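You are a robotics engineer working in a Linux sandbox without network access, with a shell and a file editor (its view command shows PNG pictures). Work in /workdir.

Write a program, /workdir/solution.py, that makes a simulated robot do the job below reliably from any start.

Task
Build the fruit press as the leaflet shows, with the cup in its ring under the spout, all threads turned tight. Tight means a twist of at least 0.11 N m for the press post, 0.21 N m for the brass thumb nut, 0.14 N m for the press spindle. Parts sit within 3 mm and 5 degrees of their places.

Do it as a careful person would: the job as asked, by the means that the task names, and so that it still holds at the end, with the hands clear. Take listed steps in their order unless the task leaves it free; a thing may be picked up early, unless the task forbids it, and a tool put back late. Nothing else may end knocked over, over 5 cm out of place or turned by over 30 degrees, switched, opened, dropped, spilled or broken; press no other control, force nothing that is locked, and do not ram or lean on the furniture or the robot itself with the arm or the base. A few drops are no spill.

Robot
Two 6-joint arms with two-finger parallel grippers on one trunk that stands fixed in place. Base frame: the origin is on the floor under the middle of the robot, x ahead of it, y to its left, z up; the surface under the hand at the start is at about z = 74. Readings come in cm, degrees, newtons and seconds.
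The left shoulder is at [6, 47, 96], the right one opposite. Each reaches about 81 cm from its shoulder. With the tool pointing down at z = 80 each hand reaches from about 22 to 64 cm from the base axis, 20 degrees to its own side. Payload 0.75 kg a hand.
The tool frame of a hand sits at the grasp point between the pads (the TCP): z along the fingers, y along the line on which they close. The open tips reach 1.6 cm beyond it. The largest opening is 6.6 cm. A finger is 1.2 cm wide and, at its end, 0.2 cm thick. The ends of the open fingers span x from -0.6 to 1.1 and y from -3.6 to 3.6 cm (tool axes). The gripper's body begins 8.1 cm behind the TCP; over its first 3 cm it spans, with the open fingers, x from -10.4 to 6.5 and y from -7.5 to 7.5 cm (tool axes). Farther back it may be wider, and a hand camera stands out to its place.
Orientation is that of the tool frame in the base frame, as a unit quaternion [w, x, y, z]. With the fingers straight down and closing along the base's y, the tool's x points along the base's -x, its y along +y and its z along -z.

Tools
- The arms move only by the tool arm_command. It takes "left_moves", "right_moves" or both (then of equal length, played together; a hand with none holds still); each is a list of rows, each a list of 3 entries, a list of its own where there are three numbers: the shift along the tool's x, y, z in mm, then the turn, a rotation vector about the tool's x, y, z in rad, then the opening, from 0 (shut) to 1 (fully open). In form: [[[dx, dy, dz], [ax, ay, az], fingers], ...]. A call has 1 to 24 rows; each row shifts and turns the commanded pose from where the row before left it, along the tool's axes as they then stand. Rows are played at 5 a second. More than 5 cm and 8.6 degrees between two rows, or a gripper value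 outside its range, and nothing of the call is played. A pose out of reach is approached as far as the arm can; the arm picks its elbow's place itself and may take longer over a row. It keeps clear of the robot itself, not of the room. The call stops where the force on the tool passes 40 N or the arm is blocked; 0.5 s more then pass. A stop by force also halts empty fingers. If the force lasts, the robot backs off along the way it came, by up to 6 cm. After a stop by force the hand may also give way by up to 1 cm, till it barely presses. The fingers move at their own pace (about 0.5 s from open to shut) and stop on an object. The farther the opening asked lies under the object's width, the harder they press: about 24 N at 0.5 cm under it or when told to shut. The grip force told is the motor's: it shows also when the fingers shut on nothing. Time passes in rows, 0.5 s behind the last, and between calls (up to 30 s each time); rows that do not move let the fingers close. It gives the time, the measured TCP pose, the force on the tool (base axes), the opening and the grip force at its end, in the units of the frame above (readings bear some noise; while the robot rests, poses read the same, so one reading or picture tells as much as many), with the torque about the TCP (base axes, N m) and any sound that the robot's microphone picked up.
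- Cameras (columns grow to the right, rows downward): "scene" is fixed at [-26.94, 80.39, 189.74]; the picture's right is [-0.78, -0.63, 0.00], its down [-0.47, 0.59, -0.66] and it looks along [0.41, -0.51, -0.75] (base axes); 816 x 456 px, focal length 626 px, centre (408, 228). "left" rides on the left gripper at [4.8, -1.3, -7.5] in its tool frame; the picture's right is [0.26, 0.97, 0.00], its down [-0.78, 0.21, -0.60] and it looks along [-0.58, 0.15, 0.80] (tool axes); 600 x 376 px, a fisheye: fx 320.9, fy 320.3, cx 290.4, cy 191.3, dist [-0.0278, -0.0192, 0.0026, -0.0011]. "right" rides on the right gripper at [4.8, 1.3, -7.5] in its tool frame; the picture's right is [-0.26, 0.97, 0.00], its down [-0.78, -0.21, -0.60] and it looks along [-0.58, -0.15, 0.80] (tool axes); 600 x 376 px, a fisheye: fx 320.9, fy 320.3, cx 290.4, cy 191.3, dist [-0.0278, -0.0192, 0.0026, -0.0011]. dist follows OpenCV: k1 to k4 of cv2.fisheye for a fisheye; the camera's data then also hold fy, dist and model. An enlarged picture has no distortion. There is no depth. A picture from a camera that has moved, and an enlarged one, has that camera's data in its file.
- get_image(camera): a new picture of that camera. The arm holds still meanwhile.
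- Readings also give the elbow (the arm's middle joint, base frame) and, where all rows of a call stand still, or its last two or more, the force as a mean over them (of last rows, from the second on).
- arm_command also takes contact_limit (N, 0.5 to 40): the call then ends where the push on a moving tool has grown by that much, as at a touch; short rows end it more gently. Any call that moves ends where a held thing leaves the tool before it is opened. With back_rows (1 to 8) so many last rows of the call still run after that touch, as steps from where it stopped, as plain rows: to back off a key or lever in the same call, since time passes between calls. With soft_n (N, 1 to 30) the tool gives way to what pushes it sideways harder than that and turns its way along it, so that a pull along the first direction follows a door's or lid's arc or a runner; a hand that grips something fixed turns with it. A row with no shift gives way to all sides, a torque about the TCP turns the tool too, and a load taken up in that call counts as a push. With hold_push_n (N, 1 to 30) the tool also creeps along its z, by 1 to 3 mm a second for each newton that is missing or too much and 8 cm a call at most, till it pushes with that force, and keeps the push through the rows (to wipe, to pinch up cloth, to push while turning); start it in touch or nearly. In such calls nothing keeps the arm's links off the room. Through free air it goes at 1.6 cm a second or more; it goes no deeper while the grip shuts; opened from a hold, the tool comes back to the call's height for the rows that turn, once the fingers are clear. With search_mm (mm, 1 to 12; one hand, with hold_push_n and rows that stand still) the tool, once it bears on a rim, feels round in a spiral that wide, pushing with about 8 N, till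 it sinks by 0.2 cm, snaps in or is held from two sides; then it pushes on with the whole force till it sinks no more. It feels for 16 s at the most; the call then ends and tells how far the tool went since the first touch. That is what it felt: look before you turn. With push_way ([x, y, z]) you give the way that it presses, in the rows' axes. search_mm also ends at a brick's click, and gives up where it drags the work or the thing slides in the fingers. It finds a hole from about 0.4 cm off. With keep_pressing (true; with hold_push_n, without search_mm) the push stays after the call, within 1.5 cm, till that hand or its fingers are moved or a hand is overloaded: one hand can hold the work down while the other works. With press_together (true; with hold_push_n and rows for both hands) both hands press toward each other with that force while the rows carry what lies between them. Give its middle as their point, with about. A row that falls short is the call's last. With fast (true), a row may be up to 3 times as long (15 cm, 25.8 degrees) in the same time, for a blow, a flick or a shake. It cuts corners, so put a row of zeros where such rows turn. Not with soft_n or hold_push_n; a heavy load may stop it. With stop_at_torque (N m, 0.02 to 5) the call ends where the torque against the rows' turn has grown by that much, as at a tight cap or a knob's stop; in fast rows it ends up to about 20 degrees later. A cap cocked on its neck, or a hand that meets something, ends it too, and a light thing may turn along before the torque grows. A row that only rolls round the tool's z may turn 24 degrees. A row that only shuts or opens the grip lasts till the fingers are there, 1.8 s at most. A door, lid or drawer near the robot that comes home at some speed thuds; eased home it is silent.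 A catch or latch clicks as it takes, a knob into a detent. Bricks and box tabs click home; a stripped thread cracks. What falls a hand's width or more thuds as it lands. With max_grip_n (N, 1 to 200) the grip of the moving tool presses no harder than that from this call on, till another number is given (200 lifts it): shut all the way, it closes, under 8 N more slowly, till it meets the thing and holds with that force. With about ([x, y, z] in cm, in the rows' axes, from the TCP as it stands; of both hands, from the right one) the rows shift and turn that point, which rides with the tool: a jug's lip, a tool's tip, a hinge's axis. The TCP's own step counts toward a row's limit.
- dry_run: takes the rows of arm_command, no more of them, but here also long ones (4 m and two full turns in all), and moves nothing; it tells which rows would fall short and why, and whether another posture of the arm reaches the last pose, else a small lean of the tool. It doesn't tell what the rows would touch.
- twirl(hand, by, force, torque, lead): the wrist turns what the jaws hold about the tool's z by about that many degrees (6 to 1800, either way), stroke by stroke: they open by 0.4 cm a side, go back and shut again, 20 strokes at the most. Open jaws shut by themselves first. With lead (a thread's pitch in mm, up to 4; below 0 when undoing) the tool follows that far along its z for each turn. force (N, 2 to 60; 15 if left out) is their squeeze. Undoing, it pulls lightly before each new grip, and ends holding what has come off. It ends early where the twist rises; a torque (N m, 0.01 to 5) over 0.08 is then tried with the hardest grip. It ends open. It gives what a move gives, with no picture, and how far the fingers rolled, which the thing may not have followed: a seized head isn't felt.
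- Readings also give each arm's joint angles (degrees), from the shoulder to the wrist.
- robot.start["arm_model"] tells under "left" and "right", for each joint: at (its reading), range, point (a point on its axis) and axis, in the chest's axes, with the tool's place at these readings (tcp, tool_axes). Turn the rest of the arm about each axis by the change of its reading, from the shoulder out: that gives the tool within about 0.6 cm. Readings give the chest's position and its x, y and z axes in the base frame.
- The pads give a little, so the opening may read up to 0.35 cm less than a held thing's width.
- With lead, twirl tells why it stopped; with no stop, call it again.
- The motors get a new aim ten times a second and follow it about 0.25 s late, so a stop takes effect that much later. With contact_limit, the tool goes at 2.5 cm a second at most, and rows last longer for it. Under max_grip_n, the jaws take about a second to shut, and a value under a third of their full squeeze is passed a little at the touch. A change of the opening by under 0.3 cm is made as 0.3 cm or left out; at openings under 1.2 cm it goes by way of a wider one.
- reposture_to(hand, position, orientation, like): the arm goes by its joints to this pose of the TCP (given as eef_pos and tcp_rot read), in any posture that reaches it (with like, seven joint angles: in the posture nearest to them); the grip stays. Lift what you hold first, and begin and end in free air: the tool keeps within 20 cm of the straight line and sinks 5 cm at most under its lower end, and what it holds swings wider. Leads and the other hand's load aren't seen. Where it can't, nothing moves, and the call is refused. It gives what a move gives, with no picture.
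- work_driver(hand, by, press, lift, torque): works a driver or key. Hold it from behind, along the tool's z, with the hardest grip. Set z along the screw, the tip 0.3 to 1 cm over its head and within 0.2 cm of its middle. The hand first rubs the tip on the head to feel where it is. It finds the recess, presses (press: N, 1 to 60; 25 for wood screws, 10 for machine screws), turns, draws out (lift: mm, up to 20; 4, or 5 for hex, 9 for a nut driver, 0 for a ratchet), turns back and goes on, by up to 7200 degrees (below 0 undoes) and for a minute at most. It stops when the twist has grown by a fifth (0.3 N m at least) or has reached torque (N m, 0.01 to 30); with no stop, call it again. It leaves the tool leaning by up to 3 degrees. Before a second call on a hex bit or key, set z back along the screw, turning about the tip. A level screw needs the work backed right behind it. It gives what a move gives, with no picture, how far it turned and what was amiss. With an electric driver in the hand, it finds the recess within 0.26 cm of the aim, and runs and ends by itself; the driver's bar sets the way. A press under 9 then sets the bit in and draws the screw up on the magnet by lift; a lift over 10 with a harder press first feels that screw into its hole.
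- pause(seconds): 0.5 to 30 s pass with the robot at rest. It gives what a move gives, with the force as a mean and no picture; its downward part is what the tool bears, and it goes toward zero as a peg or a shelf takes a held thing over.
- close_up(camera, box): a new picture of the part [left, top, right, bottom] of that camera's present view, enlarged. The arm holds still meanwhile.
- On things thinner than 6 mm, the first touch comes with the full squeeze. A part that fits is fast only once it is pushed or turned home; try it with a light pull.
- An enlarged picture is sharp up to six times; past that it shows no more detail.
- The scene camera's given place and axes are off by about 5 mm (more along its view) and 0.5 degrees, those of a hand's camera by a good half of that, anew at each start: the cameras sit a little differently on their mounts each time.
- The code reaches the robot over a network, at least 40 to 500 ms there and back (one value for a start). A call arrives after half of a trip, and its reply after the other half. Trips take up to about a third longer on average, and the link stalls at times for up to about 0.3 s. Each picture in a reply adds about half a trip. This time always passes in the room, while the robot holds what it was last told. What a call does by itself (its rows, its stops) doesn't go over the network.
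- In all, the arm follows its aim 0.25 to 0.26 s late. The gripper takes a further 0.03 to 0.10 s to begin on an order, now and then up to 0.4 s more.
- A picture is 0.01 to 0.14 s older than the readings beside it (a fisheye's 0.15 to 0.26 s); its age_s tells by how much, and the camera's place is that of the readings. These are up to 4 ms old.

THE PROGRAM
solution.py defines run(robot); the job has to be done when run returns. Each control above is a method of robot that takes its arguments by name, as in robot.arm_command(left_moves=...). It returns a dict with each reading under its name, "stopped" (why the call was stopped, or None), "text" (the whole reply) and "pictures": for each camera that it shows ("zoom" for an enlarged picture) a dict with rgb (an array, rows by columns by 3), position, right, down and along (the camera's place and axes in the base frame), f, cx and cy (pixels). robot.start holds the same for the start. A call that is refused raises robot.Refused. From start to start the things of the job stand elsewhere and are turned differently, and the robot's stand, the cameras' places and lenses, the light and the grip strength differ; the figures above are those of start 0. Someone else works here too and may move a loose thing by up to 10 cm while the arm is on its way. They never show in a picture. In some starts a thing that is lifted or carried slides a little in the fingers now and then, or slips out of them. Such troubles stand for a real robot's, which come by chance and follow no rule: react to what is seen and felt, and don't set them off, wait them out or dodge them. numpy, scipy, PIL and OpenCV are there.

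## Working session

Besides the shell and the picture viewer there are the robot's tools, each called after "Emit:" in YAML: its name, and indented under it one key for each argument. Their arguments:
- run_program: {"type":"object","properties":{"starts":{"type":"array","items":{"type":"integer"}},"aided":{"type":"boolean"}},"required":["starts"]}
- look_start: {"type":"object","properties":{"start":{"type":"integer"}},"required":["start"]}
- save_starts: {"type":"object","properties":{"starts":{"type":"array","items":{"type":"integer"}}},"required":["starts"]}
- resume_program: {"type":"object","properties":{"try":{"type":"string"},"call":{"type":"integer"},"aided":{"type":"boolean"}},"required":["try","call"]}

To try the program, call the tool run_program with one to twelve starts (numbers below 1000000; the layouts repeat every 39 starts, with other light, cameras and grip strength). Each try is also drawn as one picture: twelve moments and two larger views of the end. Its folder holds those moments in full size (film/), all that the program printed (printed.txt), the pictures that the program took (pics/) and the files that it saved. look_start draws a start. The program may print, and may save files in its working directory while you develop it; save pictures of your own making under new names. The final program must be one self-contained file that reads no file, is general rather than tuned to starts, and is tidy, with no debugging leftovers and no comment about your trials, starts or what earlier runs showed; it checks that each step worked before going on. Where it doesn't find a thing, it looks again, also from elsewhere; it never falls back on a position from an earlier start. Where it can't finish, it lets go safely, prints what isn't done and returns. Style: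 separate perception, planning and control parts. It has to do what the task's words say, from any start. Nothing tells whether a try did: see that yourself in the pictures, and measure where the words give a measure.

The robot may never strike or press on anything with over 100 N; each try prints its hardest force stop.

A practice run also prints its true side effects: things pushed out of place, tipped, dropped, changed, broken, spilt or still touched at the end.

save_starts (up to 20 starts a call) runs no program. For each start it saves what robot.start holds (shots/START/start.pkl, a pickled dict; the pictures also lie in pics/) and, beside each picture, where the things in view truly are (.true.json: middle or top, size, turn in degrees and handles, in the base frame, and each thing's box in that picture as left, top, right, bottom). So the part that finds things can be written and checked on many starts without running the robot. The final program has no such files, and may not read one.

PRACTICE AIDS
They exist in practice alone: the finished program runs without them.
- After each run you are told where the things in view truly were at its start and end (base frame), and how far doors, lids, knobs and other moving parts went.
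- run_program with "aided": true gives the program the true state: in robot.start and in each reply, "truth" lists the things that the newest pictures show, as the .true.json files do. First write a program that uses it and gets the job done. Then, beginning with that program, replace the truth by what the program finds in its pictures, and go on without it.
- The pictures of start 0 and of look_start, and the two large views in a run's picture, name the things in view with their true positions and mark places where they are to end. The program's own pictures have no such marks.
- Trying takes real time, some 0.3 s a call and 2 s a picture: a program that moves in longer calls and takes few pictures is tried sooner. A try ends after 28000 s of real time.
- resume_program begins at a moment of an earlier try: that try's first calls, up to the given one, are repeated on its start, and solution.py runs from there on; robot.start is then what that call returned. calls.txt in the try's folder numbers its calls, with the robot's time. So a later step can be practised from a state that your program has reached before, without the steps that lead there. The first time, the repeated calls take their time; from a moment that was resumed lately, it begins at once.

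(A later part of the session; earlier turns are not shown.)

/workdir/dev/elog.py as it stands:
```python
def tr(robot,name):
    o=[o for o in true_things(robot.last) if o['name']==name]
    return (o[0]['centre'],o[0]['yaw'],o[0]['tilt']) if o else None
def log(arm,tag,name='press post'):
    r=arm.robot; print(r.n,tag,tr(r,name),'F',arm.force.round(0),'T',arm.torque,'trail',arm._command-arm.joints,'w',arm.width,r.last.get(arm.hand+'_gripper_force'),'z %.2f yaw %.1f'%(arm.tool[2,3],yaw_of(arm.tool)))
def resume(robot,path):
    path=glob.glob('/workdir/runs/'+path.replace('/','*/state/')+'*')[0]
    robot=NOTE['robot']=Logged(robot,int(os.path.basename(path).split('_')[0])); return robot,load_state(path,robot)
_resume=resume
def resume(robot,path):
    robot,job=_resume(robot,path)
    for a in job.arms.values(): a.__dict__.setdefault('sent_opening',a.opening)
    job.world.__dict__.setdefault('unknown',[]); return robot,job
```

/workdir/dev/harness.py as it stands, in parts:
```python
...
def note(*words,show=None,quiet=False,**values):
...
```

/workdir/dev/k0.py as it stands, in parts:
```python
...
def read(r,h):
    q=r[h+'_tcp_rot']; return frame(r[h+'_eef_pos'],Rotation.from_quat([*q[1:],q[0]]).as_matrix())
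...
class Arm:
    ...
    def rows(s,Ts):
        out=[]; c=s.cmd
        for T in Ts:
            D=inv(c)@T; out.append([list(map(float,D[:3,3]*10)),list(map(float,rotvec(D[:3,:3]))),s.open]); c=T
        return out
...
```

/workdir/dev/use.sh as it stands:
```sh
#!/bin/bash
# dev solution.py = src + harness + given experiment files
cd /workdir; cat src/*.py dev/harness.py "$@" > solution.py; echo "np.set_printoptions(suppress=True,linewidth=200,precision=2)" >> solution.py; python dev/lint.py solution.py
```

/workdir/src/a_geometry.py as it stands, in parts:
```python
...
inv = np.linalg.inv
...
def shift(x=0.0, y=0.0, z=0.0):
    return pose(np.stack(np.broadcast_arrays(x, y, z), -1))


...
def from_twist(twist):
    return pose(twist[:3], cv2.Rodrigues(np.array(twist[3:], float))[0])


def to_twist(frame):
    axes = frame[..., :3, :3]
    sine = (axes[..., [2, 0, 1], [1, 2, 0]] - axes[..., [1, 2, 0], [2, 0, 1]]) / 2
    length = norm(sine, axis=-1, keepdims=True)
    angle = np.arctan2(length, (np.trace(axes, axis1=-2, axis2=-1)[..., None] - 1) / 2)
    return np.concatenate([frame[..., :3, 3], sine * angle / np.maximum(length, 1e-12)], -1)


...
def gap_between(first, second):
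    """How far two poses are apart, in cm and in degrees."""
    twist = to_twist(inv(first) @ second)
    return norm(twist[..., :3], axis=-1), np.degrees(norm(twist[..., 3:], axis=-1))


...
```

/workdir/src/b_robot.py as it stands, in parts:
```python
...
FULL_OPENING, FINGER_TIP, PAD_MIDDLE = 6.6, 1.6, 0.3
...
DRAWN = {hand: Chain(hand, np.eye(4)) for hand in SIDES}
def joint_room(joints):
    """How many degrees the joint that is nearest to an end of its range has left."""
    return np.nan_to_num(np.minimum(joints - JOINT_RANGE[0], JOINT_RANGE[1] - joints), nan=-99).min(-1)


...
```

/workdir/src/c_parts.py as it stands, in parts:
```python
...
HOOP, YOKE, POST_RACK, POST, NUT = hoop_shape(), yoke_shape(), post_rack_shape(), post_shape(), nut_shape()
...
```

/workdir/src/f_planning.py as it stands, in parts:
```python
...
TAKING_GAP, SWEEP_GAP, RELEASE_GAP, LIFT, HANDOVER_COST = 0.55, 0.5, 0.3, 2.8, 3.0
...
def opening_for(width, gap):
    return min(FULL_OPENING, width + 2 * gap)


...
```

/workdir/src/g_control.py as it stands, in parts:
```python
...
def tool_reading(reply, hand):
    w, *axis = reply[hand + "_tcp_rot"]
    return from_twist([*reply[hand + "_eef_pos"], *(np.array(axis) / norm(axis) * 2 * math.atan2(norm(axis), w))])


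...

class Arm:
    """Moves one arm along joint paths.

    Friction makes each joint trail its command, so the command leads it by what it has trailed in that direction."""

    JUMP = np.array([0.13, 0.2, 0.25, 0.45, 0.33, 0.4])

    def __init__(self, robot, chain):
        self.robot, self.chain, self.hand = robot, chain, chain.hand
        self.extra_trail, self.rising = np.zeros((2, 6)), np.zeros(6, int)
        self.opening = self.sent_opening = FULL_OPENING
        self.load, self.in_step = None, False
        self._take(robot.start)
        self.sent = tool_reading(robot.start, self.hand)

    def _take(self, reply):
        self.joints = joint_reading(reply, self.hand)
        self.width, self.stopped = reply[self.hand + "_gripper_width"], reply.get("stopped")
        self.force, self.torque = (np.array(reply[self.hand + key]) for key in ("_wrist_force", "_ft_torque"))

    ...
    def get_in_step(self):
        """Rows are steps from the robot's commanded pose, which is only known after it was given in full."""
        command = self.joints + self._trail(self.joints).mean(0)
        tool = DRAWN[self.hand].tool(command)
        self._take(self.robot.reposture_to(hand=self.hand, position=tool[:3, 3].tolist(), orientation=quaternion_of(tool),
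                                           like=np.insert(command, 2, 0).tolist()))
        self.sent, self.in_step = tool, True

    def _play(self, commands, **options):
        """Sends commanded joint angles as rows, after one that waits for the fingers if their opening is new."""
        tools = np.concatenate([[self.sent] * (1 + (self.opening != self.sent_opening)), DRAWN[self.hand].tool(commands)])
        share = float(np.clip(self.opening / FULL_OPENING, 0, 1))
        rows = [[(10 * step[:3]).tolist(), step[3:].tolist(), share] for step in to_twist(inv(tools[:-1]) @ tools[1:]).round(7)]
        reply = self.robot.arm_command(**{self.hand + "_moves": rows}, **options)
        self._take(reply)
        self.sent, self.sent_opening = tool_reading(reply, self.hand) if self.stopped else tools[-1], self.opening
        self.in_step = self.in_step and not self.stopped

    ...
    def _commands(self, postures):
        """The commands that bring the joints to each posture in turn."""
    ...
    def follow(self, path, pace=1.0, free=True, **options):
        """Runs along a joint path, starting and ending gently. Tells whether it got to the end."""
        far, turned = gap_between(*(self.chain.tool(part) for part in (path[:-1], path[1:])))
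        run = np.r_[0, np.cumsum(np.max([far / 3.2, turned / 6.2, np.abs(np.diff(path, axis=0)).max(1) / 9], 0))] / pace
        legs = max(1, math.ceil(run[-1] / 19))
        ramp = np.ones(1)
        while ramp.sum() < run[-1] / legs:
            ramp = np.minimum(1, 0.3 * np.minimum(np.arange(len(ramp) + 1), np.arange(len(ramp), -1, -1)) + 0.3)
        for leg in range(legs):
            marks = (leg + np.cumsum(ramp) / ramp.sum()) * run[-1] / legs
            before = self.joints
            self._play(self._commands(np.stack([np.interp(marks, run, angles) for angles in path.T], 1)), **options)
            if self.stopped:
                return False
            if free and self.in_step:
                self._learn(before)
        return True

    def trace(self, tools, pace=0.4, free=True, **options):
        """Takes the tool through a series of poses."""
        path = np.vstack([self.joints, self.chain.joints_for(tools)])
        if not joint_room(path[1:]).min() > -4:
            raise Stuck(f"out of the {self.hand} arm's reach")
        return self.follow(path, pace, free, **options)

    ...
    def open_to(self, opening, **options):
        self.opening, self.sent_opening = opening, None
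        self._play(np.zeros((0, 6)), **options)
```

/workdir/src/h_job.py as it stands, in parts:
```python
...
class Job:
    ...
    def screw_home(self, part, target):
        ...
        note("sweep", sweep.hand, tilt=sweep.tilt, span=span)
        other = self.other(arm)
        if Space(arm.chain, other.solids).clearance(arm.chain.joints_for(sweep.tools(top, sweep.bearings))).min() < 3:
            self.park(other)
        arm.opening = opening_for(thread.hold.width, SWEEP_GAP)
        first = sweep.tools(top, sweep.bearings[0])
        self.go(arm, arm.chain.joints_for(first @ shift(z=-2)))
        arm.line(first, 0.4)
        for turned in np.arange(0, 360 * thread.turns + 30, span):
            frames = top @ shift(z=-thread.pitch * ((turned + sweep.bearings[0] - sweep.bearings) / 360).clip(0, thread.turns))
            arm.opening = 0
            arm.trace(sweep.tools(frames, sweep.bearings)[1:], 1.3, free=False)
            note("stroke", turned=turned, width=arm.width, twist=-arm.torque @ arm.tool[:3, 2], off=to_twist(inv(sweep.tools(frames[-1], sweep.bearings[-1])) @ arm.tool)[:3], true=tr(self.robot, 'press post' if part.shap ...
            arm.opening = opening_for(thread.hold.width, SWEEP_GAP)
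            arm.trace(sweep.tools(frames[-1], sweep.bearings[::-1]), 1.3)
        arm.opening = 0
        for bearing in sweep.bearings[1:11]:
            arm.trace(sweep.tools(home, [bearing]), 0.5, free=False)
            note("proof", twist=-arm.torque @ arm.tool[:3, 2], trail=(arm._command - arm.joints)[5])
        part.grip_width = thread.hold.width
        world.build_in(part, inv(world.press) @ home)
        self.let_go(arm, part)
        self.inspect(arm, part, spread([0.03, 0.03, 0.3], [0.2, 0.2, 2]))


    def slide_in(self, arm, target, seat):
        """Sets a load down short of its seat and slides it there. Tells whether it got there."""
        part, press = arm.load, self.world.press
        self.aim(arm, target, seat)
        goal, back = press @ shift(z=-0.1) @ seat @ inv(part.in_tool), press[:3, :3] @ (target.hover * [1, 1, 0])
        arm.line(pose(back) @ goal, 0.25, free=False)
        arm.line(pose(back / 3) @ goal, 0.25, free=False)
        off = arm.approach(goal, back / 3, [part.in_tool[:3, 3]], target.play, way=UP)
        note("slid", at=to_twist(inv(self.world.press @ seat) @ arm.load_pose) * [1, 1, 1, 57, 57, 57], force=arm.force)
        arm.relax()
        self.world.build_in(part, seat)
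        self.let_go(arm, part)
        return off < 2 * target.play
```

```bash
cd /workdir; cat src/e_scene.py
```

```text
# ======================================================================================================================
# Perception: what is where
# ======================================================================================================================

class Part:
    """A thing of the job: its pose on the bench or in the press, or else its pose in the tool that holds it."""

    def __init__(self, name, shape):
        self.name, self.shape = name, shape
        self.pose = self.in_tool = self.rack = self.seat = self.grip_width = None

    @property
    def solids(self):
        return [] if self.pose is None else placed(self.pose, self.shape.solids)


class World:
    """All that is known about the bench."""

    def __init__(self, calibration):
        self.calibration = calibration
        self.base = Part("base", BASE)
        self.stave_rack, self.post_rack = Part("stave rack", STAVE_RACK), Part("post rack", POST_RACK)
        self.staves = self._racked("stave", STAVE, self.stave_rack, STAVE_SEATS)
        self.posts = self._racked("post", POST, self.post_rack, POST_SEATS)
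        self.nuts = self._racked("nut", NUT, self.post_rack, NUT_SEATS)
        self.hoop, self.ram, self.yoke = Part("hoop", HOOP), Part("ram", RAM), Part("yoke", YOKE)
        self.spindle, self.cup, self.leaflet = Part("spindle", SPINDLE), Part("cup", CUP), Part("leaflet", LEAFLET)
        self.loose = [self.stave_rack, self.post_rack, self.hoop, self.ram, self.yoke, self.cup, self.leaflet, self.spindle]
        self.parts = [self.base, *self.loose, *self.staves, *self.posts, *self.nuts]
        self.unknown = [block((0, 200), both(200), (0, TABLE + 17))]

    @staticmethod
    def _racked(name, shape, rack, seats):
        parts = [Part(f"{name} {k + 1}", shape) for k in range(len(seats))]
        for part, seat in zip(parts, seats):
            part.rack, part.seat = rack, seat
        return parts

    @property
    def press(self):
        return self.calibration.press

    def contents(self, rack):
        return [part for part in self.parts if part.rack is rack]

    def shape_of(self, part):
        """A part's shape with whatever stands in it."""
        return part.shape.joined([(inner.shape, inner.seat) for inner in self.contents(part)])

    def put(self, part, frame):
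        part.pose = frame
        for inner in self.contents(part):
            inner.pose = None if frame is None else frame @ inner.seat

    def build_in(self, part, seat):
        part.rack, part.seat, part.pose = self.base, seat, self.press @ seat

    def part_solids(self, without=()):
        self.put(self.base, self.press)
        return [solid for part in self.parts if part not in without for solid in part.solids]

    def obstacles(self, without=()):
        """Everything that an arm has to keep off, with all the room that parts not yet found might fill."""
        x, y = self.press[:2, 3]
        solids = room_solids(self.press) + self.part_solids(without) + self.unknown
        if self.leaflet.pose is None:
            solids.append(block((x + 17, 200), (y - 60, y + 5), (0, TABLE + 27)))
        return solids


Finding = namedtuple("Finding", "pose support")
UPRIGHT = spread([0.6, 0.6, 0.12], [0.3, 0.3, 3])


def footprint(picture, bench):
    """The middle and half sizes of the piece of the bench (lowest and highest corner) that a picture shows."""
    cells = np.stack([*grid(*(np.arange(bench[0][i], bench[1][i] + 1, 2.0) for i in (0, 1))), ], 1)
    cells = cells[picture.shows(np.eye(4), np.c_[cells, np.full(len(cells), TABLE + 2)])]
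    return ((cells.min(0) + cells.max(0)) / 2, np.ptp(cells, axis=0) / 2 + 3) if len(cells) > 20 else None


def find_shape(pictures, shape, bench, levels=(TABLE,), doubt=UPRIGHT, yaws=None, hints=()):
    """The pose on a piece of the bench at which a shape agrees best with some pictures, or None."""
    leads = []
    for picture in pictures:
        area = footprint(picture, bench)
        for level in levels if area else ():
            leads += likely_places(picture, shape, area, yaws, level, count=2)
    tried, findings = [], []
    for guess in [*hints, *(lead[1] for lead in sorted(leads, key=lambda lead: -lead[0]))]:
        if len(tried) < 5 and all(norm(guess[:3, 3] - other[:3, 3]) > 0.8 for other in tried):
            tried.append(guess)
            fit = fit_shape(pictures, shape, guess, doubt)
            if fit.seen >= 25:
                findings.append(Finding(fit.pose, fit.support * min(1, 0.15 + colour_support(pictures, shape, fit.pose))))
    return max(findings, key=lambda finding: finding.support, default=None)


class Eyes:
    """Takes pictures with the hands' cameras and keeps the calibration and the world up to date with them."""

    def __init__(self, robot, world, arms):
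        self.robot, self.world, self.arms, self.calibration = robot, world, arms, world.calibration
        self.zoom = Zoom(robot.start["pictures"]["left"])

    def _aim(self, picture, without=()):
        """Gives a picture its camera's true pose and all that may hide something from it, but for some parts."""
        hand, without = picture.hand, [inner for part in without for inner in (part, *self.world.contents(part))]
        picture.camera = self.arms[hand].chain.camera(picture.joints) if picture.anchored is None else self.world.press @ picture.anchored
        picture.hiders = picture.robot_solids + room_solids(self.world.press)[1:2] + self.world.part_solids(without)
        picture.hiders += [solid for part, solids in picture.loads if part not in without for solid in solids]
        return picture

    def photograph(self, hand, points, margin=0.04, without=()):
        """An enlarged picture that holds some points."""
        arm, mount = self.arms[hand], self.arms[hand].chain.mount
        box = self.zoom.box_for(moved(inv(arm.tool @ mount), points), margin)
        picture = Picture(self.robot.close_up(camera=hand, box=box)["pictures"]["zoom"])
        picture.hand, picture.joints, picture.anchored = hand, arm.joints, None
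        for sign in (1, -1):
            picture.cover(moved(inv(mount), finger_corners(arm.width, sign, (1.7, -4.4, -5.6))), 0.012 * picture.focal)
        picture.robot_solids = [solid for other in self.arms.values() if other is not arm
                                for solid in other.solids]
        picture.loads = [(other.load, other.load_solids) for other in self.arms.values() if other.load]
        return self._aim(picture, without)

    def overview(self, reply):
        """Finds the press roughly in the picture of the scene camera. Tells whether that worked."""
        picture = Picture(reply["pictures"]["scene"])
        for arm in self.arms.values():
            for solid in arm.solids:
                picture.cover(moved(inv(picture.camera), corners_of(solid)), 1)
        found = find_shape([picture], BASE, ((25, -25), (72, 35)), doubt=spread([1, 1, 0.3], [0.4, 0.4, 3]),
                           yaws=np.arange(-20, 21, 4.0))
        if found and found.support > 0.55:
            self.calibration.expect(found.pose[:2, 3], 2.0)
        return bool(found and found.support > 0.55)

    def sight_press(self, hand):
        """Looks at the press and calibrates with it. Tells whether it was seen."""
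        calibration, arm = self.calibration, self.arms[hand]
        doubt = calibration.doubt(hand, arm.joints)
        off = math.sqrt(np.trace(doubt[:3, :3])) + 10 * math.sqrt(np.trace(doubt[3:, 3:]))
        corners = [corners_of(solid) for solid in BASE.solids if off > 0.3 or solid[0][2, 3] > 2]
        picture = self.photograph(hand, moved(calibration.press, np.vstack(corners)), 0.02 + min(0.3, off / 50), [self.world.base])
        fit = fit_shape([picture], BASE, calibration.press, 2 * doubt)
        if fit.support < 0.7 and off > 0.25:
            area, yaws = (calibration.press[:3, 3], min(30, 3 + 2 * off)), yaw_of(calibration.press) + np.arange(-9, 10, 3.0)
            leads = [lead for lift in (-3, -1.5, 0, 1.5, 3) for lead in likely_places(picture, BASE, area, yaws, TABLE + lift, 0.4, 2)]
            fits = [fit_shape([picture], BASE, guess, spread(1, 3)) for _, guess in sorted(leads, key=lambda lead: -lead[0])[:3]]
            fit = max([fit, *fits], key=lambda fit: fit.support * (fit.seen >= 60))
        note("press", hand, off=off, support=fit.support, seen=fit.seen, err=to_twist(inv(calibration.press) @ fit.pose) * [1, 1, 1, 57, 57, 57], show=(picture, BASE, fit.pose), quiet=off < 0.3 and fit.support > 0.7)
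        if fit.seen < 60 or fit.support < (0.7 if off > 0.25 else 0.55):
            return False
        calibration.add(hand, arm.joints, inv(picture.camera) @ fit.pose, fit.information)
        return True

    def at_press(self, hand, points):
        """A close picture of some points by the press, its camera anchored to the press as it shows there."""
        world, picture = self.world, self.photograph(hand, points, 0.15, [self.world.base])
        shape, doubt = world.shape_of(world.base), self.calibration.doubt(hand, picture.joints)
        fit = fit_shape([picture], shape, world.press, 3 * doubt)
        note("anchor", hand, support=fit.support, seen=fit.seen, err=to_twist(inv(world.press) @ fit.pose) * [1, 1, 1, 57, 57, 57], show=(picture, shape, fit.pose))
        if fit.seen >= 40 and fit.support > 0.45:
            seen = inv(picture.camera) @ fit.pose
            if fit.support > 0.6:
                self.calibration.add(hand, picture.joints, seen, fit.information)
            picture.anchored = inv(seen)
        return picture

    def measure(self, part, pictures, guess, doubt):
        """The pose of a part that is about where it is guessed to be, or None."""
        pictures = [self._aim(picture, [part]) for picture in pictures]
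        fit = fit_shape(pictures, part.shape, guess, doubt)
        for picture in pictures:
            note("measure", part.name, picture.hand, support=fit.support, seen=fit.seen, err=to_twist(inv(guess) @ fit.pose) * [1, 1, 1, 57, 57, 57], show=(picture, part.shape, fit.pose))
        return fit.pose if fit.seen >= 12 and fit.support > 0.45 else None

    def measure_load(self, arm, pictures):
        """Measures how a hand holds its load. Tells whether the load was seen."""
        guess, pads = arm.load_pose, arm.tool @ shift(PAD_MIDDLE, 0, 1.0)
        seen = self.measure(arm.load, pictures, guess, spread_about(guess, pads, [0.25, 0.1, 0.25], [1.2, 3, 1.2]))
        if seen is not None:
            arm.load.in_tool = inv(arm.tool) @ seen
        return seen is not None

    def locate(self, hand, part):
        """Looks closely at a part, and at the rack that it stands in. Tells whether it is still about there."""
        world = self.world
        picture = self.photograph(hand, moved(part.pose, part.shape.corners), 0.25 if part.rack else 0.1)
        for seen, shifts, degrees in [(part.rack, [0.6, 0.6, 0.12], [0.3, 0.3, 3]), (part, [0.1, 0.1, 0.05], [1.5, 1.5, 2])] \
                if part.rack else [(part, [0.6, 0.6, 0.12], [1, 1, 3])]:
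            shape, doubt = world.shape_of(seen), spread_about(seen.pose, pose(moved(seen.pose, seen.shape.middle)), shifts, degrees)
            fit = fit_shape([self._aim(picture, [seen])], shape, seen.pose, doubt)
            note("locate", seen.name, support=fit.support, seen=fit.seen, err=to_twist(inv(seen.pose) @ fit.pose) * [1, 1, 1, 57, 57, 57], show=(picture, shape, fit.pose))
            if fit.seen < 12 or fit.support < 0.45:
                return False
            world.put(seen, fit.pose)
        return True

    def scan(self, hand):
        """A wide picture of what lies beyond the fingers."""
        return self.photograph(hand, moved(self.arms[hand].chain.camera(self.arms[hand].joints), [(-0.65, -1.1, 1), (0.65, 0.2, 1)]), 0)

    def search(self, part, pictures, near=None):
        """Looks for a loose part in some pictures: all over the bench, or near a place. Tells whether it was found."""
        world, middle = self.world, self.world.press[:2, 3]
        bench = (middle - [23, 63], middle + [40, 63]) if near is None else (near[:2] - 14, near[:2] + 14)
        for picture in pictures:
            self._aim(picture, [part])
        if part is world.spindle:
            found = self._spindle(pictures, bench)
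        else:
            yaws = np.arange(-40, 41, 2.0) if part is world.leaflet else None
            found = find_shape(pictures, world.shape_of(part), bench, yaws=yaws)
        note("search", part.name, support=found and found.support, at=found and found.pose[:3, 3], yaw=found and yaw_of(found.pose), lean=found and lean_of(found.pose))
        if found and found.support > 0.5:
            world.put(part, found.pose)
        return bool(found and found.support > 0.5)

    def _spindle(self, pictures, bench):
        """The spindle stands in the post rack or lies about."""
        findings = []
        if self.world.post_rack.pose is not None:
            upright = self.world.post_rack.pose @ SPINDLE_SEAT
            findings += [fit_shape(pictures, SPINDLE, upright @ turn("z", yaw), spread(0.15, [2, 2, 10]))
                         for yaw in range(0, 180, 15)]
        lying = find_shape(pictures, LYING_SPINDLE, bench, (TABLE, TABLE + BOARD_TOP), spread([0.6, 0.6, 0.5], [10, 6, 4]))
        findings = [Finding(fit.pose, fit.support) for fit in findings if fit.seen >= 25]
        findings += [Finding(lying.pose @ LYING, lying.support)] if lying else []
        return max(findings, key=lambda finding: finding.support, default=None)
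```

```bash
cd /workdir; cat src/f_planning.py; sed -n 28,50p src/c_parts.py
```

```text
# ======================================================================================================================
# Planning: free paths, viewpoints and grasps
# ======================================================================================================================

TAKING_GAP, SWEEP_GAP, RELEASE_GAP, LIFT, HANDOVER_COST = 0.55, 0.5, 0.3, 2.8, 3.0


class Stuck(Exception):
    """A step cannot be done the way it was tried."""


def balls_in(solids):
    """Balls that roughly fill some solids."""
    balls = []
    for middle, half, bore in solids:
        if bore > 0 or (bore == 0 and half[0] > 1.5 * half[2]):
            radius = max(0.45, min(half[2], (half[0] - bore) / 2))
            rim = half[0] - min(radius, (half[0] - bore) / 2)
            spots = [(*at, z) for at in polygon(rim, 14) * np.cos(np.pi / 14) for z in {*both(max(0, half[2] - radius))}]
        else:
            radius = half.min()
            spots = itertools.product(*(np.linspace(*both(h - radius), math.ceil(min(12, h / radius - 0.1))) for h in half))
        balls += [(*moved(middle, spot), radius) for spot in spots]
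    return np.array(balls).reshape(-1, 4)


class Space:
    """The room that one arm has among some solids, with a given opening and perhaps a load (solids in the tool's frame)."""

    def __init__(self, chain, solids, opening=FULL_OPENING, load=()):
        self.chain, self.solids = chain, Solids(solids)
        self.groups = [finger_balls(opening), body_balls(chain.hand) + [0, 0, 0, 0.2]] + ([balls_in(load)] if load else [])

    def clearance(self, joints, enough=3.0):
        """How far the arm keeps from everything in each posture; far below zero where it cannot take the posture."""
        result = np.full(len(joints), -9.0)
        able = joint_room(joints) > -3
        if able.any():
            elbow, wrist, tool = self.chain.frames(joints[able])
            links = np.concatenate([moved(frame, np.outer(np.linspace(*ends, 6), UP))
                                    for frame, ends in ((elbow, (-20, 0)), (wrist, (-25, -3)))], 1)
            sets = [(moved(tool, balls[:, :3]), balls[:, 3]) for balls in self.groups] + [(links, 3.5)]
            result[able] = np.min([self.solids.clearance(*balls, enough) for balls in sets], 0)
        return result

    def route(self, start, goal, margin=2.5):
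        """A joint path that keeps the margin, or near its ends as much of it as the ends have; or None."""
        ends = np.array([start, goal])
        places, rooms = self.chain.tool(ends)[:, :3, 3], self.clearance(ends, margin)

        def free(path):
            away = norm(self.chain.tool(path)[:, None, :3, 3] - places, axis=2)
            needed = np.minimum((rooms - 0.15 * np.abs(rooms) - 0.1 + 0.15 * away).min(1), margin - 0.1)
            return self.clearance(path, margin) >= needed

        def leg(first, second):
            return np.linspace(first, second, 2 + int(np.abs((second - first) * [1, 1, 1, 0.4, 0.4, 0.25]).max() / 1.2))

        if free(leg(start, goal)).all():
            return leg(start, goal)
        random = np.random.default_rng(0)
        lifted = [self.chain.joints_for(shift(z=rise) @ tool @ shift(z=-back))
                  for tool in self.chain.tool(ends) for rise, back in ((4, 0), (9, 0), (0, 5), (7, 5), (15, 8))]
        blends = [start + (goal - start) * share for share in (0, 0.3, 0.7, 1)]
        raised = [q + [0, -back, -up, 0, 0, 0] for q in blends for back, up in ((12, -5), (25, -8), (40, -15), (15, 15))]
        loose = start + (goal - start) * random.random((40, 1)) + random.normal([0, -25, 5, 0, 0, 0], 18, (40, 6))
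        nodes = np.vstack([lifted, raised, loose])
        nodes = nodes[joint_room(nodes) > 0]
        nodes = np.vstack([ends, nodes[free(nodes)]])
        lengths = norm((nodes[:, None] - nodes) * [1, 1, 0.8, 0.3, 0.4, 0.3], axis=2) + 6
        checked = {}
        while len(checked) < 250:
            order = shortest_way(lengths)
            if not order:
                break
            for pair in zip(order, order[1:]):
                if pair not in checked:
                    checked[pair] = free(leg(*nodes[list(pair)])).all()
                if not checked[pair]:
                    lengths[pair] = lengths[pair[::-1]] = np.inf
                    break
            else:
                return np.vstack([leg(nodes[i], nodes[j]) for i, j in zip(order, order[1:])])
        return None


def shortest_way(lengths):
    """The nodes on the shortest way from node 0 to node 1."""
    costs, before = lengths[0].copy(), np.zeros(len(lengths), int)
    for _ in range(5):
        through = costs[:, None] + lengths
        before = np.where(through.min(0) < costs, through.argmin(0), before)
        costs = np.minimum(costs, through.min(0))
    order = [1] if np.isfinite(costs[1]) else []
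    while order and order[0] != 0:
        order.insert(0, int(before[order[0]]))
    return order


def viewpoints(space, target, distances, margin=3.0):
    """Postures in which the hand's camera has a point in clear view beyond the fingers, and their distances."""
    swing, tilt, roll, distance = grid(np.arange(-75, 76, 25), np.arange(0, 61, 12), np.arange(-150, 151, 30), distances)
    tools = pointing((0, 0, 0), space.chain.bearing_to(target) + swing, tilt, roll)
    sight = np.array([-0.1, 0.05 * space.chain.side, 1.0])
    tools[:, :3, 3] = target - np.einsum("nij,nj->ni", tools[:, :3, :3], space.chain.mount[:3, 3] + np.outer(distance, sight))
    joints = space.chain.joints_for(tools)
    able = np.flatnonzero(joint_room(joints) > 3)
    able = able[space.clearance(joints[able], margin) >= margin]
    return joints[able], distance[able]


def side_view(space, present, points, hiders, other_eye):
    """A posture from which a hand's camera sees some points well, and from another side than another eye does."""
    target, hiders = points.mean(0), Solids(hiders)
    postures = np.vstack([present, viewpoints(space, target, (24, 32), 5.0)[0]])
    cameras = space.chain.camera(postures)
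    sights, other = cameras[:, :3, 3] - target, (other_eye - target) / norm(other_eye - target)
    merits = 40 * norm(np.cross(sights, other), axis=1).clip(None, 0.85 * norm(sights, axis=1)) / norm(sights, axis=1)
    merits -= 0.7 * norm(sights, axis=1) + 0.08 * np.abs(postures - present).max(1)
    ahead = moved(inv(cameras[0]), target)
    in_view = ahead[2] > 15 and abs(ahead[0]) < 0.55 * ahead[2] and -0.95 < ahead[1] / ahead[2] < -0.1
    merits[0] += 8 if in_view and space.clearance(present[None], 4.0)[0] >= 4 else -np.inf
    best = np.argsort(-merits)[:120]
    merits = merits[best] - [50 * hiders.hide(camera[:3, 3], points).mean() for camera in cameras[best]]
    note("side view", merit=merits.max(), stay=best[merits.argmax()] == 0, sight=sights[best[merits.argmax()]])
    return postures[best[merits.argmax()]] if np.isfinite(merits.max()) else None


def way_up(chain, joints, height):
    """A joint path that takes the fingers straight up, swinging them out only as far as the arm's reach asks."""
    tool, path = chain.tool(joints), [joints]
    bearing, tilt = chain.bearing_to(tool[:3, 3]), 0
    for z in np.arange(tool[2, 3] + 1, height + 1):
        for tilt in np.arange(tilt, 90, 1.0):
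            swung = turn("z", bearing) @ turn("y", -tilt) @ turn("z", -bearing) @ tool
            posture = chain.joints_for(pose((*tool[:2, 3], z), swung[:3, :3]))
            if posture[2] > 35 and posture[4] < 118:
                path.append(posture)
                break


def parking(hand):
    return DRAWN[hand].joints_for(pointing((30, 41 * SIDES[hand], 118), -14 * SIDES[hand], 10))




def posture_cost(joints):
    """Grows as a joint nears an end of its range or the arm straightens; endless where no room is left to correct."""
    room = joint_room(joints)
    return np.where(room < 3, np.inf, ((13 - room).clip(0) / 6) ** 2 + ((48 - joints[..., 2]).clip(0) / 14) ** 2)


def opening_for(width, gap):
    return min(FULL_OPENING, width + 2 * gap)


def grip_costs(chain, solids, grips, frames, away, gap):
    """The cost of each grip on a part in each of some poses: the open hand comes and goes along its fingers, the
    part along a shift that leads away."""
    tools = frames @ np.array([grip.tool for grip in grips])[:, None]
    widths, costs = (np.array([grip[k] for grip in grips])[:, None] for k in (1, 2))
    postures = [chain.joints_for(tools @ shift(z=-back)) for back in (0, 2, 5)]
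    ends = [postures[0], postures[2], chain.joints_for(pose(away) @ tools)]
    costs = costs + np.max([posture_cost(joints) for joints in ends], 0) + 1.2 * (1 + tools[..., 2, 2])
    costs[np.ptp(ends, axis=0).max(-1) > 60] = np.inf
    for width in np.unique(widths):
        space, clear = Space(chain, solids, opening_for(width, gap)), np.full(costs.shape, 0.6)
        for joints in postures:
            chosen = np.isfinite(costs) & (widths == width) & (clear > 0.05)
            clear[chosen] = np.minimum(clear[chosen], space.clearance(joints[chosen], 0.6))
        costs += np.where(clear > 0.05, ((0.6 - clear) / 0.4) ** 2, np.inf)
    return costs


def other_hand(hand):
    return "left" if hand == "right" else "right"


def putting_costs(chain, solids, shape, grips, target):
    """The cost of each grip for each seat of a target and each way round that the part fits there."""
    return np.stack([cost + grip_costs(chain, solids, grips, seat @ shape.symmetries,
                                       target.hover + UP * max(0, target.mouth - seat[2, 3]), RELEASE_GAP)
                     for seat, cost in zip(target.seats, target.costs)], 1)


def in_world(target, press):
    return target._replace(seats=[press @ seat for seat in target.seats], mouth=target.mouth + press[2, 3])


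def meeting(giver, taker, held, shape, costs, solids):
    """Where one hand, holding a part, can give it to the other, whose grips have some costs.

    Gives the cost of that, the giver's joints and the taker's grip, or None."""
    offers = []
    in_the_way = Solids(placed(held.tool, hand_solids(held.width, 2 * RELEASE_GAP))
                        + placed(held.tool @ shift(z=-3), hand_solids(held.width + 2 * RELEASE_GAP)))
    for k in np.argsort(costs)[:min(60, np.isfinite(costs).sum())]:
        grip = shape.grips[k]
        balls, tools = np.vstack([finger_balls(opening_for(grip.width, TAKING_GAP)), body_balls(taker.hand)]), shape.symmetries @ grip.tool
        room = np.min([in_the_way.clearance(moved(tools @ shift(z=-back), balls[:, :3]), balls[:, 3], 1.5) for back in (0, 3)], 0)
        offers += [Grip(tool, grip.width, costs[k] + 1.5 - free) for tool, free in zip(tools, room) if free > 0.3]
    offers = sorted(offers, key=lambda grip: grip.cost)[:150]
    x, y, z, swing, tilt, roll = grid((29, 37), (-9, 0, 9), (106,), (-45, -20, 0, 20, 45), (5, 20, 35, 50, 65), (-75, -45, -20, 0, 20, 45, 75))
    tools = pointing(np.c_[x, y, z], swing - 60 * giver.side, tilt, roll)
    postures = giver.joints_for(tools)
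    ease = posture_cost(postures) + posture_cost(giver.joints_for(tools @ shift(z=-5)))
    postures, frames, ease = postures[ease < 2], tools[ease < 2] @ inv(held.tool), ease[ease < 2]
    if not offers:
        return None
    takes = frames @ np.array([grip.tool for grip in offers])[:, None]
    totals = np.array([grip.cost for grip in offers])[:, None] + ease + 3 * (1 - np.abs(frames[:, 2, 2]))
    totals += np.maximum(posture_cost(taker.joints_for(takes)), posture_cost(taker.joints_for(takes @ shift(z=-5))))
    for offer, place in zip(*np.unravel_index(np.argsort(totals, axis=None)[:min(40, np.isfinite(totals).sum())], totals.shape)):
        giving = Space(giver, solids, held.width, placed(inv(held.tool), shape.solids))
        taking = Space(taker, solids + giver.solids(postures[place], held.width)[:2])
        if min(giving.clearance(postures[place][None]), taking.clearance(taker.joints_for(takes[offer, place])[None])) > 2:
            return totals[offer, place], postures[place], offers[offer]
    return None


Pick = namedtuple("Pick", "cost hand part grip")


def plan_pick(world, parts, target):
    """The hand, the part out of some alike and the grip with which a target is best served."""
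    shape, target, picks, takes, puts = parts[0].shape, in_world(target, world.press), [], {}, {}
    variants = np.concatenate([shape.symmetries @ lean for lean in [np.eye(4), *shape.leans]])
    frames = np.concatenate([part.pose @ variants for part in parts])
    chains = world.calibration.chains
    for hand, chain in chains.items():
        takes[hand] = grip_costs(chain, world.obstacles(parts if len(parts) == 1 else ()), shape.grips, frames, LIFT * UP, TAKING_GAP)
        takes[hand] += np.tile(np.arange(len(variants)) >= len(shape.symmetries), len(parts))
        puts[hand] = putting_costs(chain, world.obstacles(parts), shape, shape.grips, target).min((1, 2))

    def pick(hand, k, cost):
        part, variant = divmod(takes[hand][k].argmin(), len(variants))
        return Pick(cost + takes[hand][k].min(), hand, parts[part], (variants[variant], shape.grips[k]))

    for hand in SIDES:
        k = (takes[hand].min(1) + puts[hand]).argmin()
        picks.append(pick(hand, k, puts[hand][k]))
    for hand in SIDES:
        ease = takes[hand].min(1)
        for k in np.argsort(ease + np.random.default_rng(0).random(len(ease)))[:8]:
            if ease[k] + HANDOVER_COST + puts[other_hand(hand)].min() < min(pick.cost for pick in picks):
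                met = meeting(chains[hand], chains[other_hand(hand)], shape.grips[k], shape, puts[other_hand(hand)], world.obstacles(parts))
                picks += [pick(hand, k, HANDOVER_COST + met[0])] if met else []
    best = min(picks, key=lambda pick: pick.cost)
    if not np.isfinite(best.cost):
        raise Stuck(f"no grip brings the {parts[0].name} to its place")
    return best



class Sweep(namedtuple("Sweep", "merit hand hold tilt bearings")):
    """How a hand turns a round part: its tilt, and the bearings that it passes in one stroke, clockwise."""

    def tools(self, frames, bearings):
        return frames @ pinching((0, 0, self.hold.height), bearings, self.tilt, self.hold.depth)


def nimble(joints):
    """Whether postures are far enough from the ends of the joints' ranges and from a straight elbow or wrist."""
    return (joint_room(joints) > 4) & (joints[..., 2] > 36) & (joints[..., 4] > 18)


def longest_run(able, joints):
    """The indices of the longest stretch of a round of postures that an arm can pass in one go."""
    runs = [[]]
    for k in np.tile(np.arange(len(able)), 2):
        if not able[k] or np.abs(joints[k] - joints[k - 1]).max() > 15:
            runs.append([])
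        runs[-1] += [k] * int(able[k])
    return max(runs, key=len)


def plan_sweep(chain, solids, frames, hold):
    """The best way for an arm to turn a part that sinks from the first pose to the last."""
    space, bearings, sweeps = Space(chain, solids, opening_for(hold.width, SWEEP_GAP)), np.arange(180, -180, -5.0), []
    for tilt in range(-70, 71, 5):
        sweep = Sweep(0, chain.hand, hold, tilt, bearings)
        postures = [chain.joints_for(sweep.tools(frame, bearings)) for frame in frames]
        able = nimble(np.array(postures)).all(0)
        for joints in postures:
            able[able] = space.clearance(joints[able], 0.3) >= 0.3
        run = longest_run(able, postures[0])
        if len(run) > 4:
            span = 5 * (len(run) - 1)
            sweeps.append(sweep._replace(merit=min(span, 200) - abs(tilt), bearings=bearings[run[0]] - np.arange(0, span + 1, 5)))
    return max(sweeps, default=None)


class Crank(namedtuple("Crank", "merit hand bearing tilt first")):
    """How shut fingers push the spindle's bar round: their bearing and tilt, and the azimuth at which a stroke begins."""

    RADIUS, DIP, SPAN, LEAD, HOP = 3.3, 1.0, 210, 57, shift(z=3.2)

    def tools(self, foot, angles):
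        """The tool's poses at some angles of a stroke, for a spindle whose foot is at a given place."""
        places = moved(standing(*foot, self.first - np.asarray(angles)), (self.RADIUS, 0, BAR_HEIGHT))
        return pinching(places, self.bearing, self.tilt, self.DIP / math.cos(math.radians(self.tilt)))


def plan_crank(chain, solids, top, home):
    """The best way for an arm to crank the spindle, whose foot sinks from one place to another."""
    bearing, angles, cranks = chain.bearing_to(top), np.arange(0, Crank.SPAN + 1, 10), []
    high, low = Space(chain, solids + placed(pose(top), SPINDLE.solids[:2]), 0), Space(chain, solids, 0)
    for tilt, early in itertools.product(range(0, 61, 5), (75, 90, 105)):
        crank = Crank(-tilt - early / 10, chain.hand, bearing, tilt, bearing + 180 + early)
        postures = chain.joints_for(np.array([crank.tools(top, angles), crank.tools(home, angles), Crank.HOP @ crank.tools(top, angles)]))
        if nimble(postures).all() and min(high.clearance(postures[0]).min(), low.clearance(postures[1]).min()) > 0.2:
            cranks.append(crank)
    return max(cranks, default=None)


    An edge's sign tells that it is brighter on its left (1) or right (-1); a key edge is level and easy to see."""

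    def __init__(self, spacing, period=360):
        self.spacing, self.period = spacing, period
        self.edges, self.rounds, self.spots, self.solids, self.grips = np.zeros((0, 8)), [], [], [], []
        self.symmetries, self.leans = turn("z", np.arange(0, 360, period or 10)), []

    def _add(self, points, ways, sign, key, frame):
        rows = np.c_[moved(frame, points), ways @ frame[:3, :3].T, np.tile([sign, key], (len(points), 1))]
        self.edges = np.vstack([self.edges, rows])

    def line(self, start, end, sign=0, key=False, frame=np.eye(4)):
        way = np.subtract(end, start)
        count = max(3, round(norm(way) / self.spacing))
        shares = (np.arange(count)[:, None] + 1) / (count + 1)
        self._add(start + way * shares, np.tile(way / norm(way), (count, 1)), sign, key, frame)

    def loop(self, corners, z, sign=0, key=False, frame=np.eye(4)):
        for start, end in zip(corners, np.roll(corners, -1, 0)):
            self.line((*start, z), (*end, z), sign, key, frame)

    def circle(self, radius, z, sign=0, key=False, frame=np.eye(4), span=180):
        count = max(10, round(radius * np.radians(2 * span) / self.spacing))
```

```bash
cd /workdir; python - <<'E'
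import re
p='src/g_control.py'; s=open(p).read()
a=s.index("        tools = np.concatenate([[self.sent] * (1 +"); b=s.index("        self.in_step = self.in_step and not self.stopped")
s=s[:a]+'''        sent, rows = self.sent, []
        for tool in [sent] * (self.opening != self.sent_opening) + list(DRAWN[self.hand].tool(commands)):
            step = np.round(to_twist(inv(sent) @ tool) / self.ROW_GRAIN) * self.ROW_GRAIN
            rows.append([(10 * step[:3]).tolist(), step[3:].tolist(), float(np.clip(self.opening / FULL_OPENING, 0, 1))])
            sent = sent @ from_twist(step)
        reply = self.robot.arm_command(**{self.hand + "_moves": rows}, **options)
        self._take(reply)
        self.sent, self.sent_opening = tool_reading(reply, self.hand) if self.stopped else sent, self.opening
'''+s[b:]
s=s.replace('''    JUMP = np.array([0.13, 0.2, 0.25, 0.45, 0.33, 0.4])
''','''    JUMP = np.array([0.13, 0.2, 0.25, 0.45, 0.33, 0.4])
    ROW_GRAIN = np.array([0.01] * 3 + [0.0001] * 3)
''')
s=s.replace('''        far, turned = gap_between(*(self.chain.tool(part) for part in (path[:-1], path[1:])))
''','''        pieces = 1 + int(np.abs(np.diff(path, axis=0)).max() / 6)
        path = resampled(path, np.arange(len(path)), np.linspace(0, len(path) - 1, (len(path) - 1) * pieces + 1))
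        far, turned = gap_between(*(self.chain.tool(part) for part in (path[:-1], path[1:])))
''')
s=s.replace("self._commands(np.stack([np.interp(marks, run, angles) for angles in path.T], 1))","self._commands(resampled(path, run, marks))")
s=s.replace("        if not joint_room(path[1:]).min() > -4:\n","        if not joint_room(path[1:]).min() > -4 or np.abs(np.diff(path, axis=0)).max() > 90:\n")
s=s.replace('''class Arm:''','''def resampled(path, stations, marks):
    return np.stack([np.interp(marks, stations, angles) for angles in path.T], 1)


class Arm:''')
open(p,'w').write(s)

p='src/h_job.py'; s=open(p).read()
a=s.index("        for turned in np.arange(0, 360 * thread.turns + 30, span):"); b=s.index("        part.grip_width = thread.hold.width\n")
s=s[:a]+'''        turned, stops = 0, 0
        while stops < 2 and turned < 360 * (thread.turns + 1.5):
            bearings = sweep.bearings[:9] if stops else sweep.bearings
            frames = top @ shift(z=-thread.pitch * ((turned + bearings[0] - bearings) / 360).clip(0, thread.turns))
            tools = sweep.tools(frames, bearings)
            arm.open_to(0)
            through = arm.trace(tools[1:], 0.3 if stops else 1.3, free=False, stop_at_torque=thread.twist * (1.1 if stops else 0.75))
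            reached = gap_between(tools, arm.tool)[1].argmin()
            turned, stops = turned + bearings[0] - bearings[reached], 0 if through else stops + 1
            note("stroke", turned=turned, stops=stops, width=arm.width, twist=-arm.torque[2], off=to_twist(inv(tools[reached]) @ arm.tool)[:3], true=tr(self.robot, 'press post' if part.shape is POST else 'brass thumb nut'))
            arm.opening = opening_for(thread.hold.width, SWEEP_GAP)
            if not through:
                arm.open_to(arm.opening)
                arm.get_in_step()
            if stops < 2:
                arm.trace(sweep.tools(frames[reached], bearings[reached::-1]), 1.3)
'''+s[b:]
s=s.replace("    def slide_in","    def slide_in").replace("\n\n\n    def slide_in","\n\n    def slide_in")
open(p,'w').write(s)
E
dev/use.sh dev/elog.py dev/e25.py
```

```text
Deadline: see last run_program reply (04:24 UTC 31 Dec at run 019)
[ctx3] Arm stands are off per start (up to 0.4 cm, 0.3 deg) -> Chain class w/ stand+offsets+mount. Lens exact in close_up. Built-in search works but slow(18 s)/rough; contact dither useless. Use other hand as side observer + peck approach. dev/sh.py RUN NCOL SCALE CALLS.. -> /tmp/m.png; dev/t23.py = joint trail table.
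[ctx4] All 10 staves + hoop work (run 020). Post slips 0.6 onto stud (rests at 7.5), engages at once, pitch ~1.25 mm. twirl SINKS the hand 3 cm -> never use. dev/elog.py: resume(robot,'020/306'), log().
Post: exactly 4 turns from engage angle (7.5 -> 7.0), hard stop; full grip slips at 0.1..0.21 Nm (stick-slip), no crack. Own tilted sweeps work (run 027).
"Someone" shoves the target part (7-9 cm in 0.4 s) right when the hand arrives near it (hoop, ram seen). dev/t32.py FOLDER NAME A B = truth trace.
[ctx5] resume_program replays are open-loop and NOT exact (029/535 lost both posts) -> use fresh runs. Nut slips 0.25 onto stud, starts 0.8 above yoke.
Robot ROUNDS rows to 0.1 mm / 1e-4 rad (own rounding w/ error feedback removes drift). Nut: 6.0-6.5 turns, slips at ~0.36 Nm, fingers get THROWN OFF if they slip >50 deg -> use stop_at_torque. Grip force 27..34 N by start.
```

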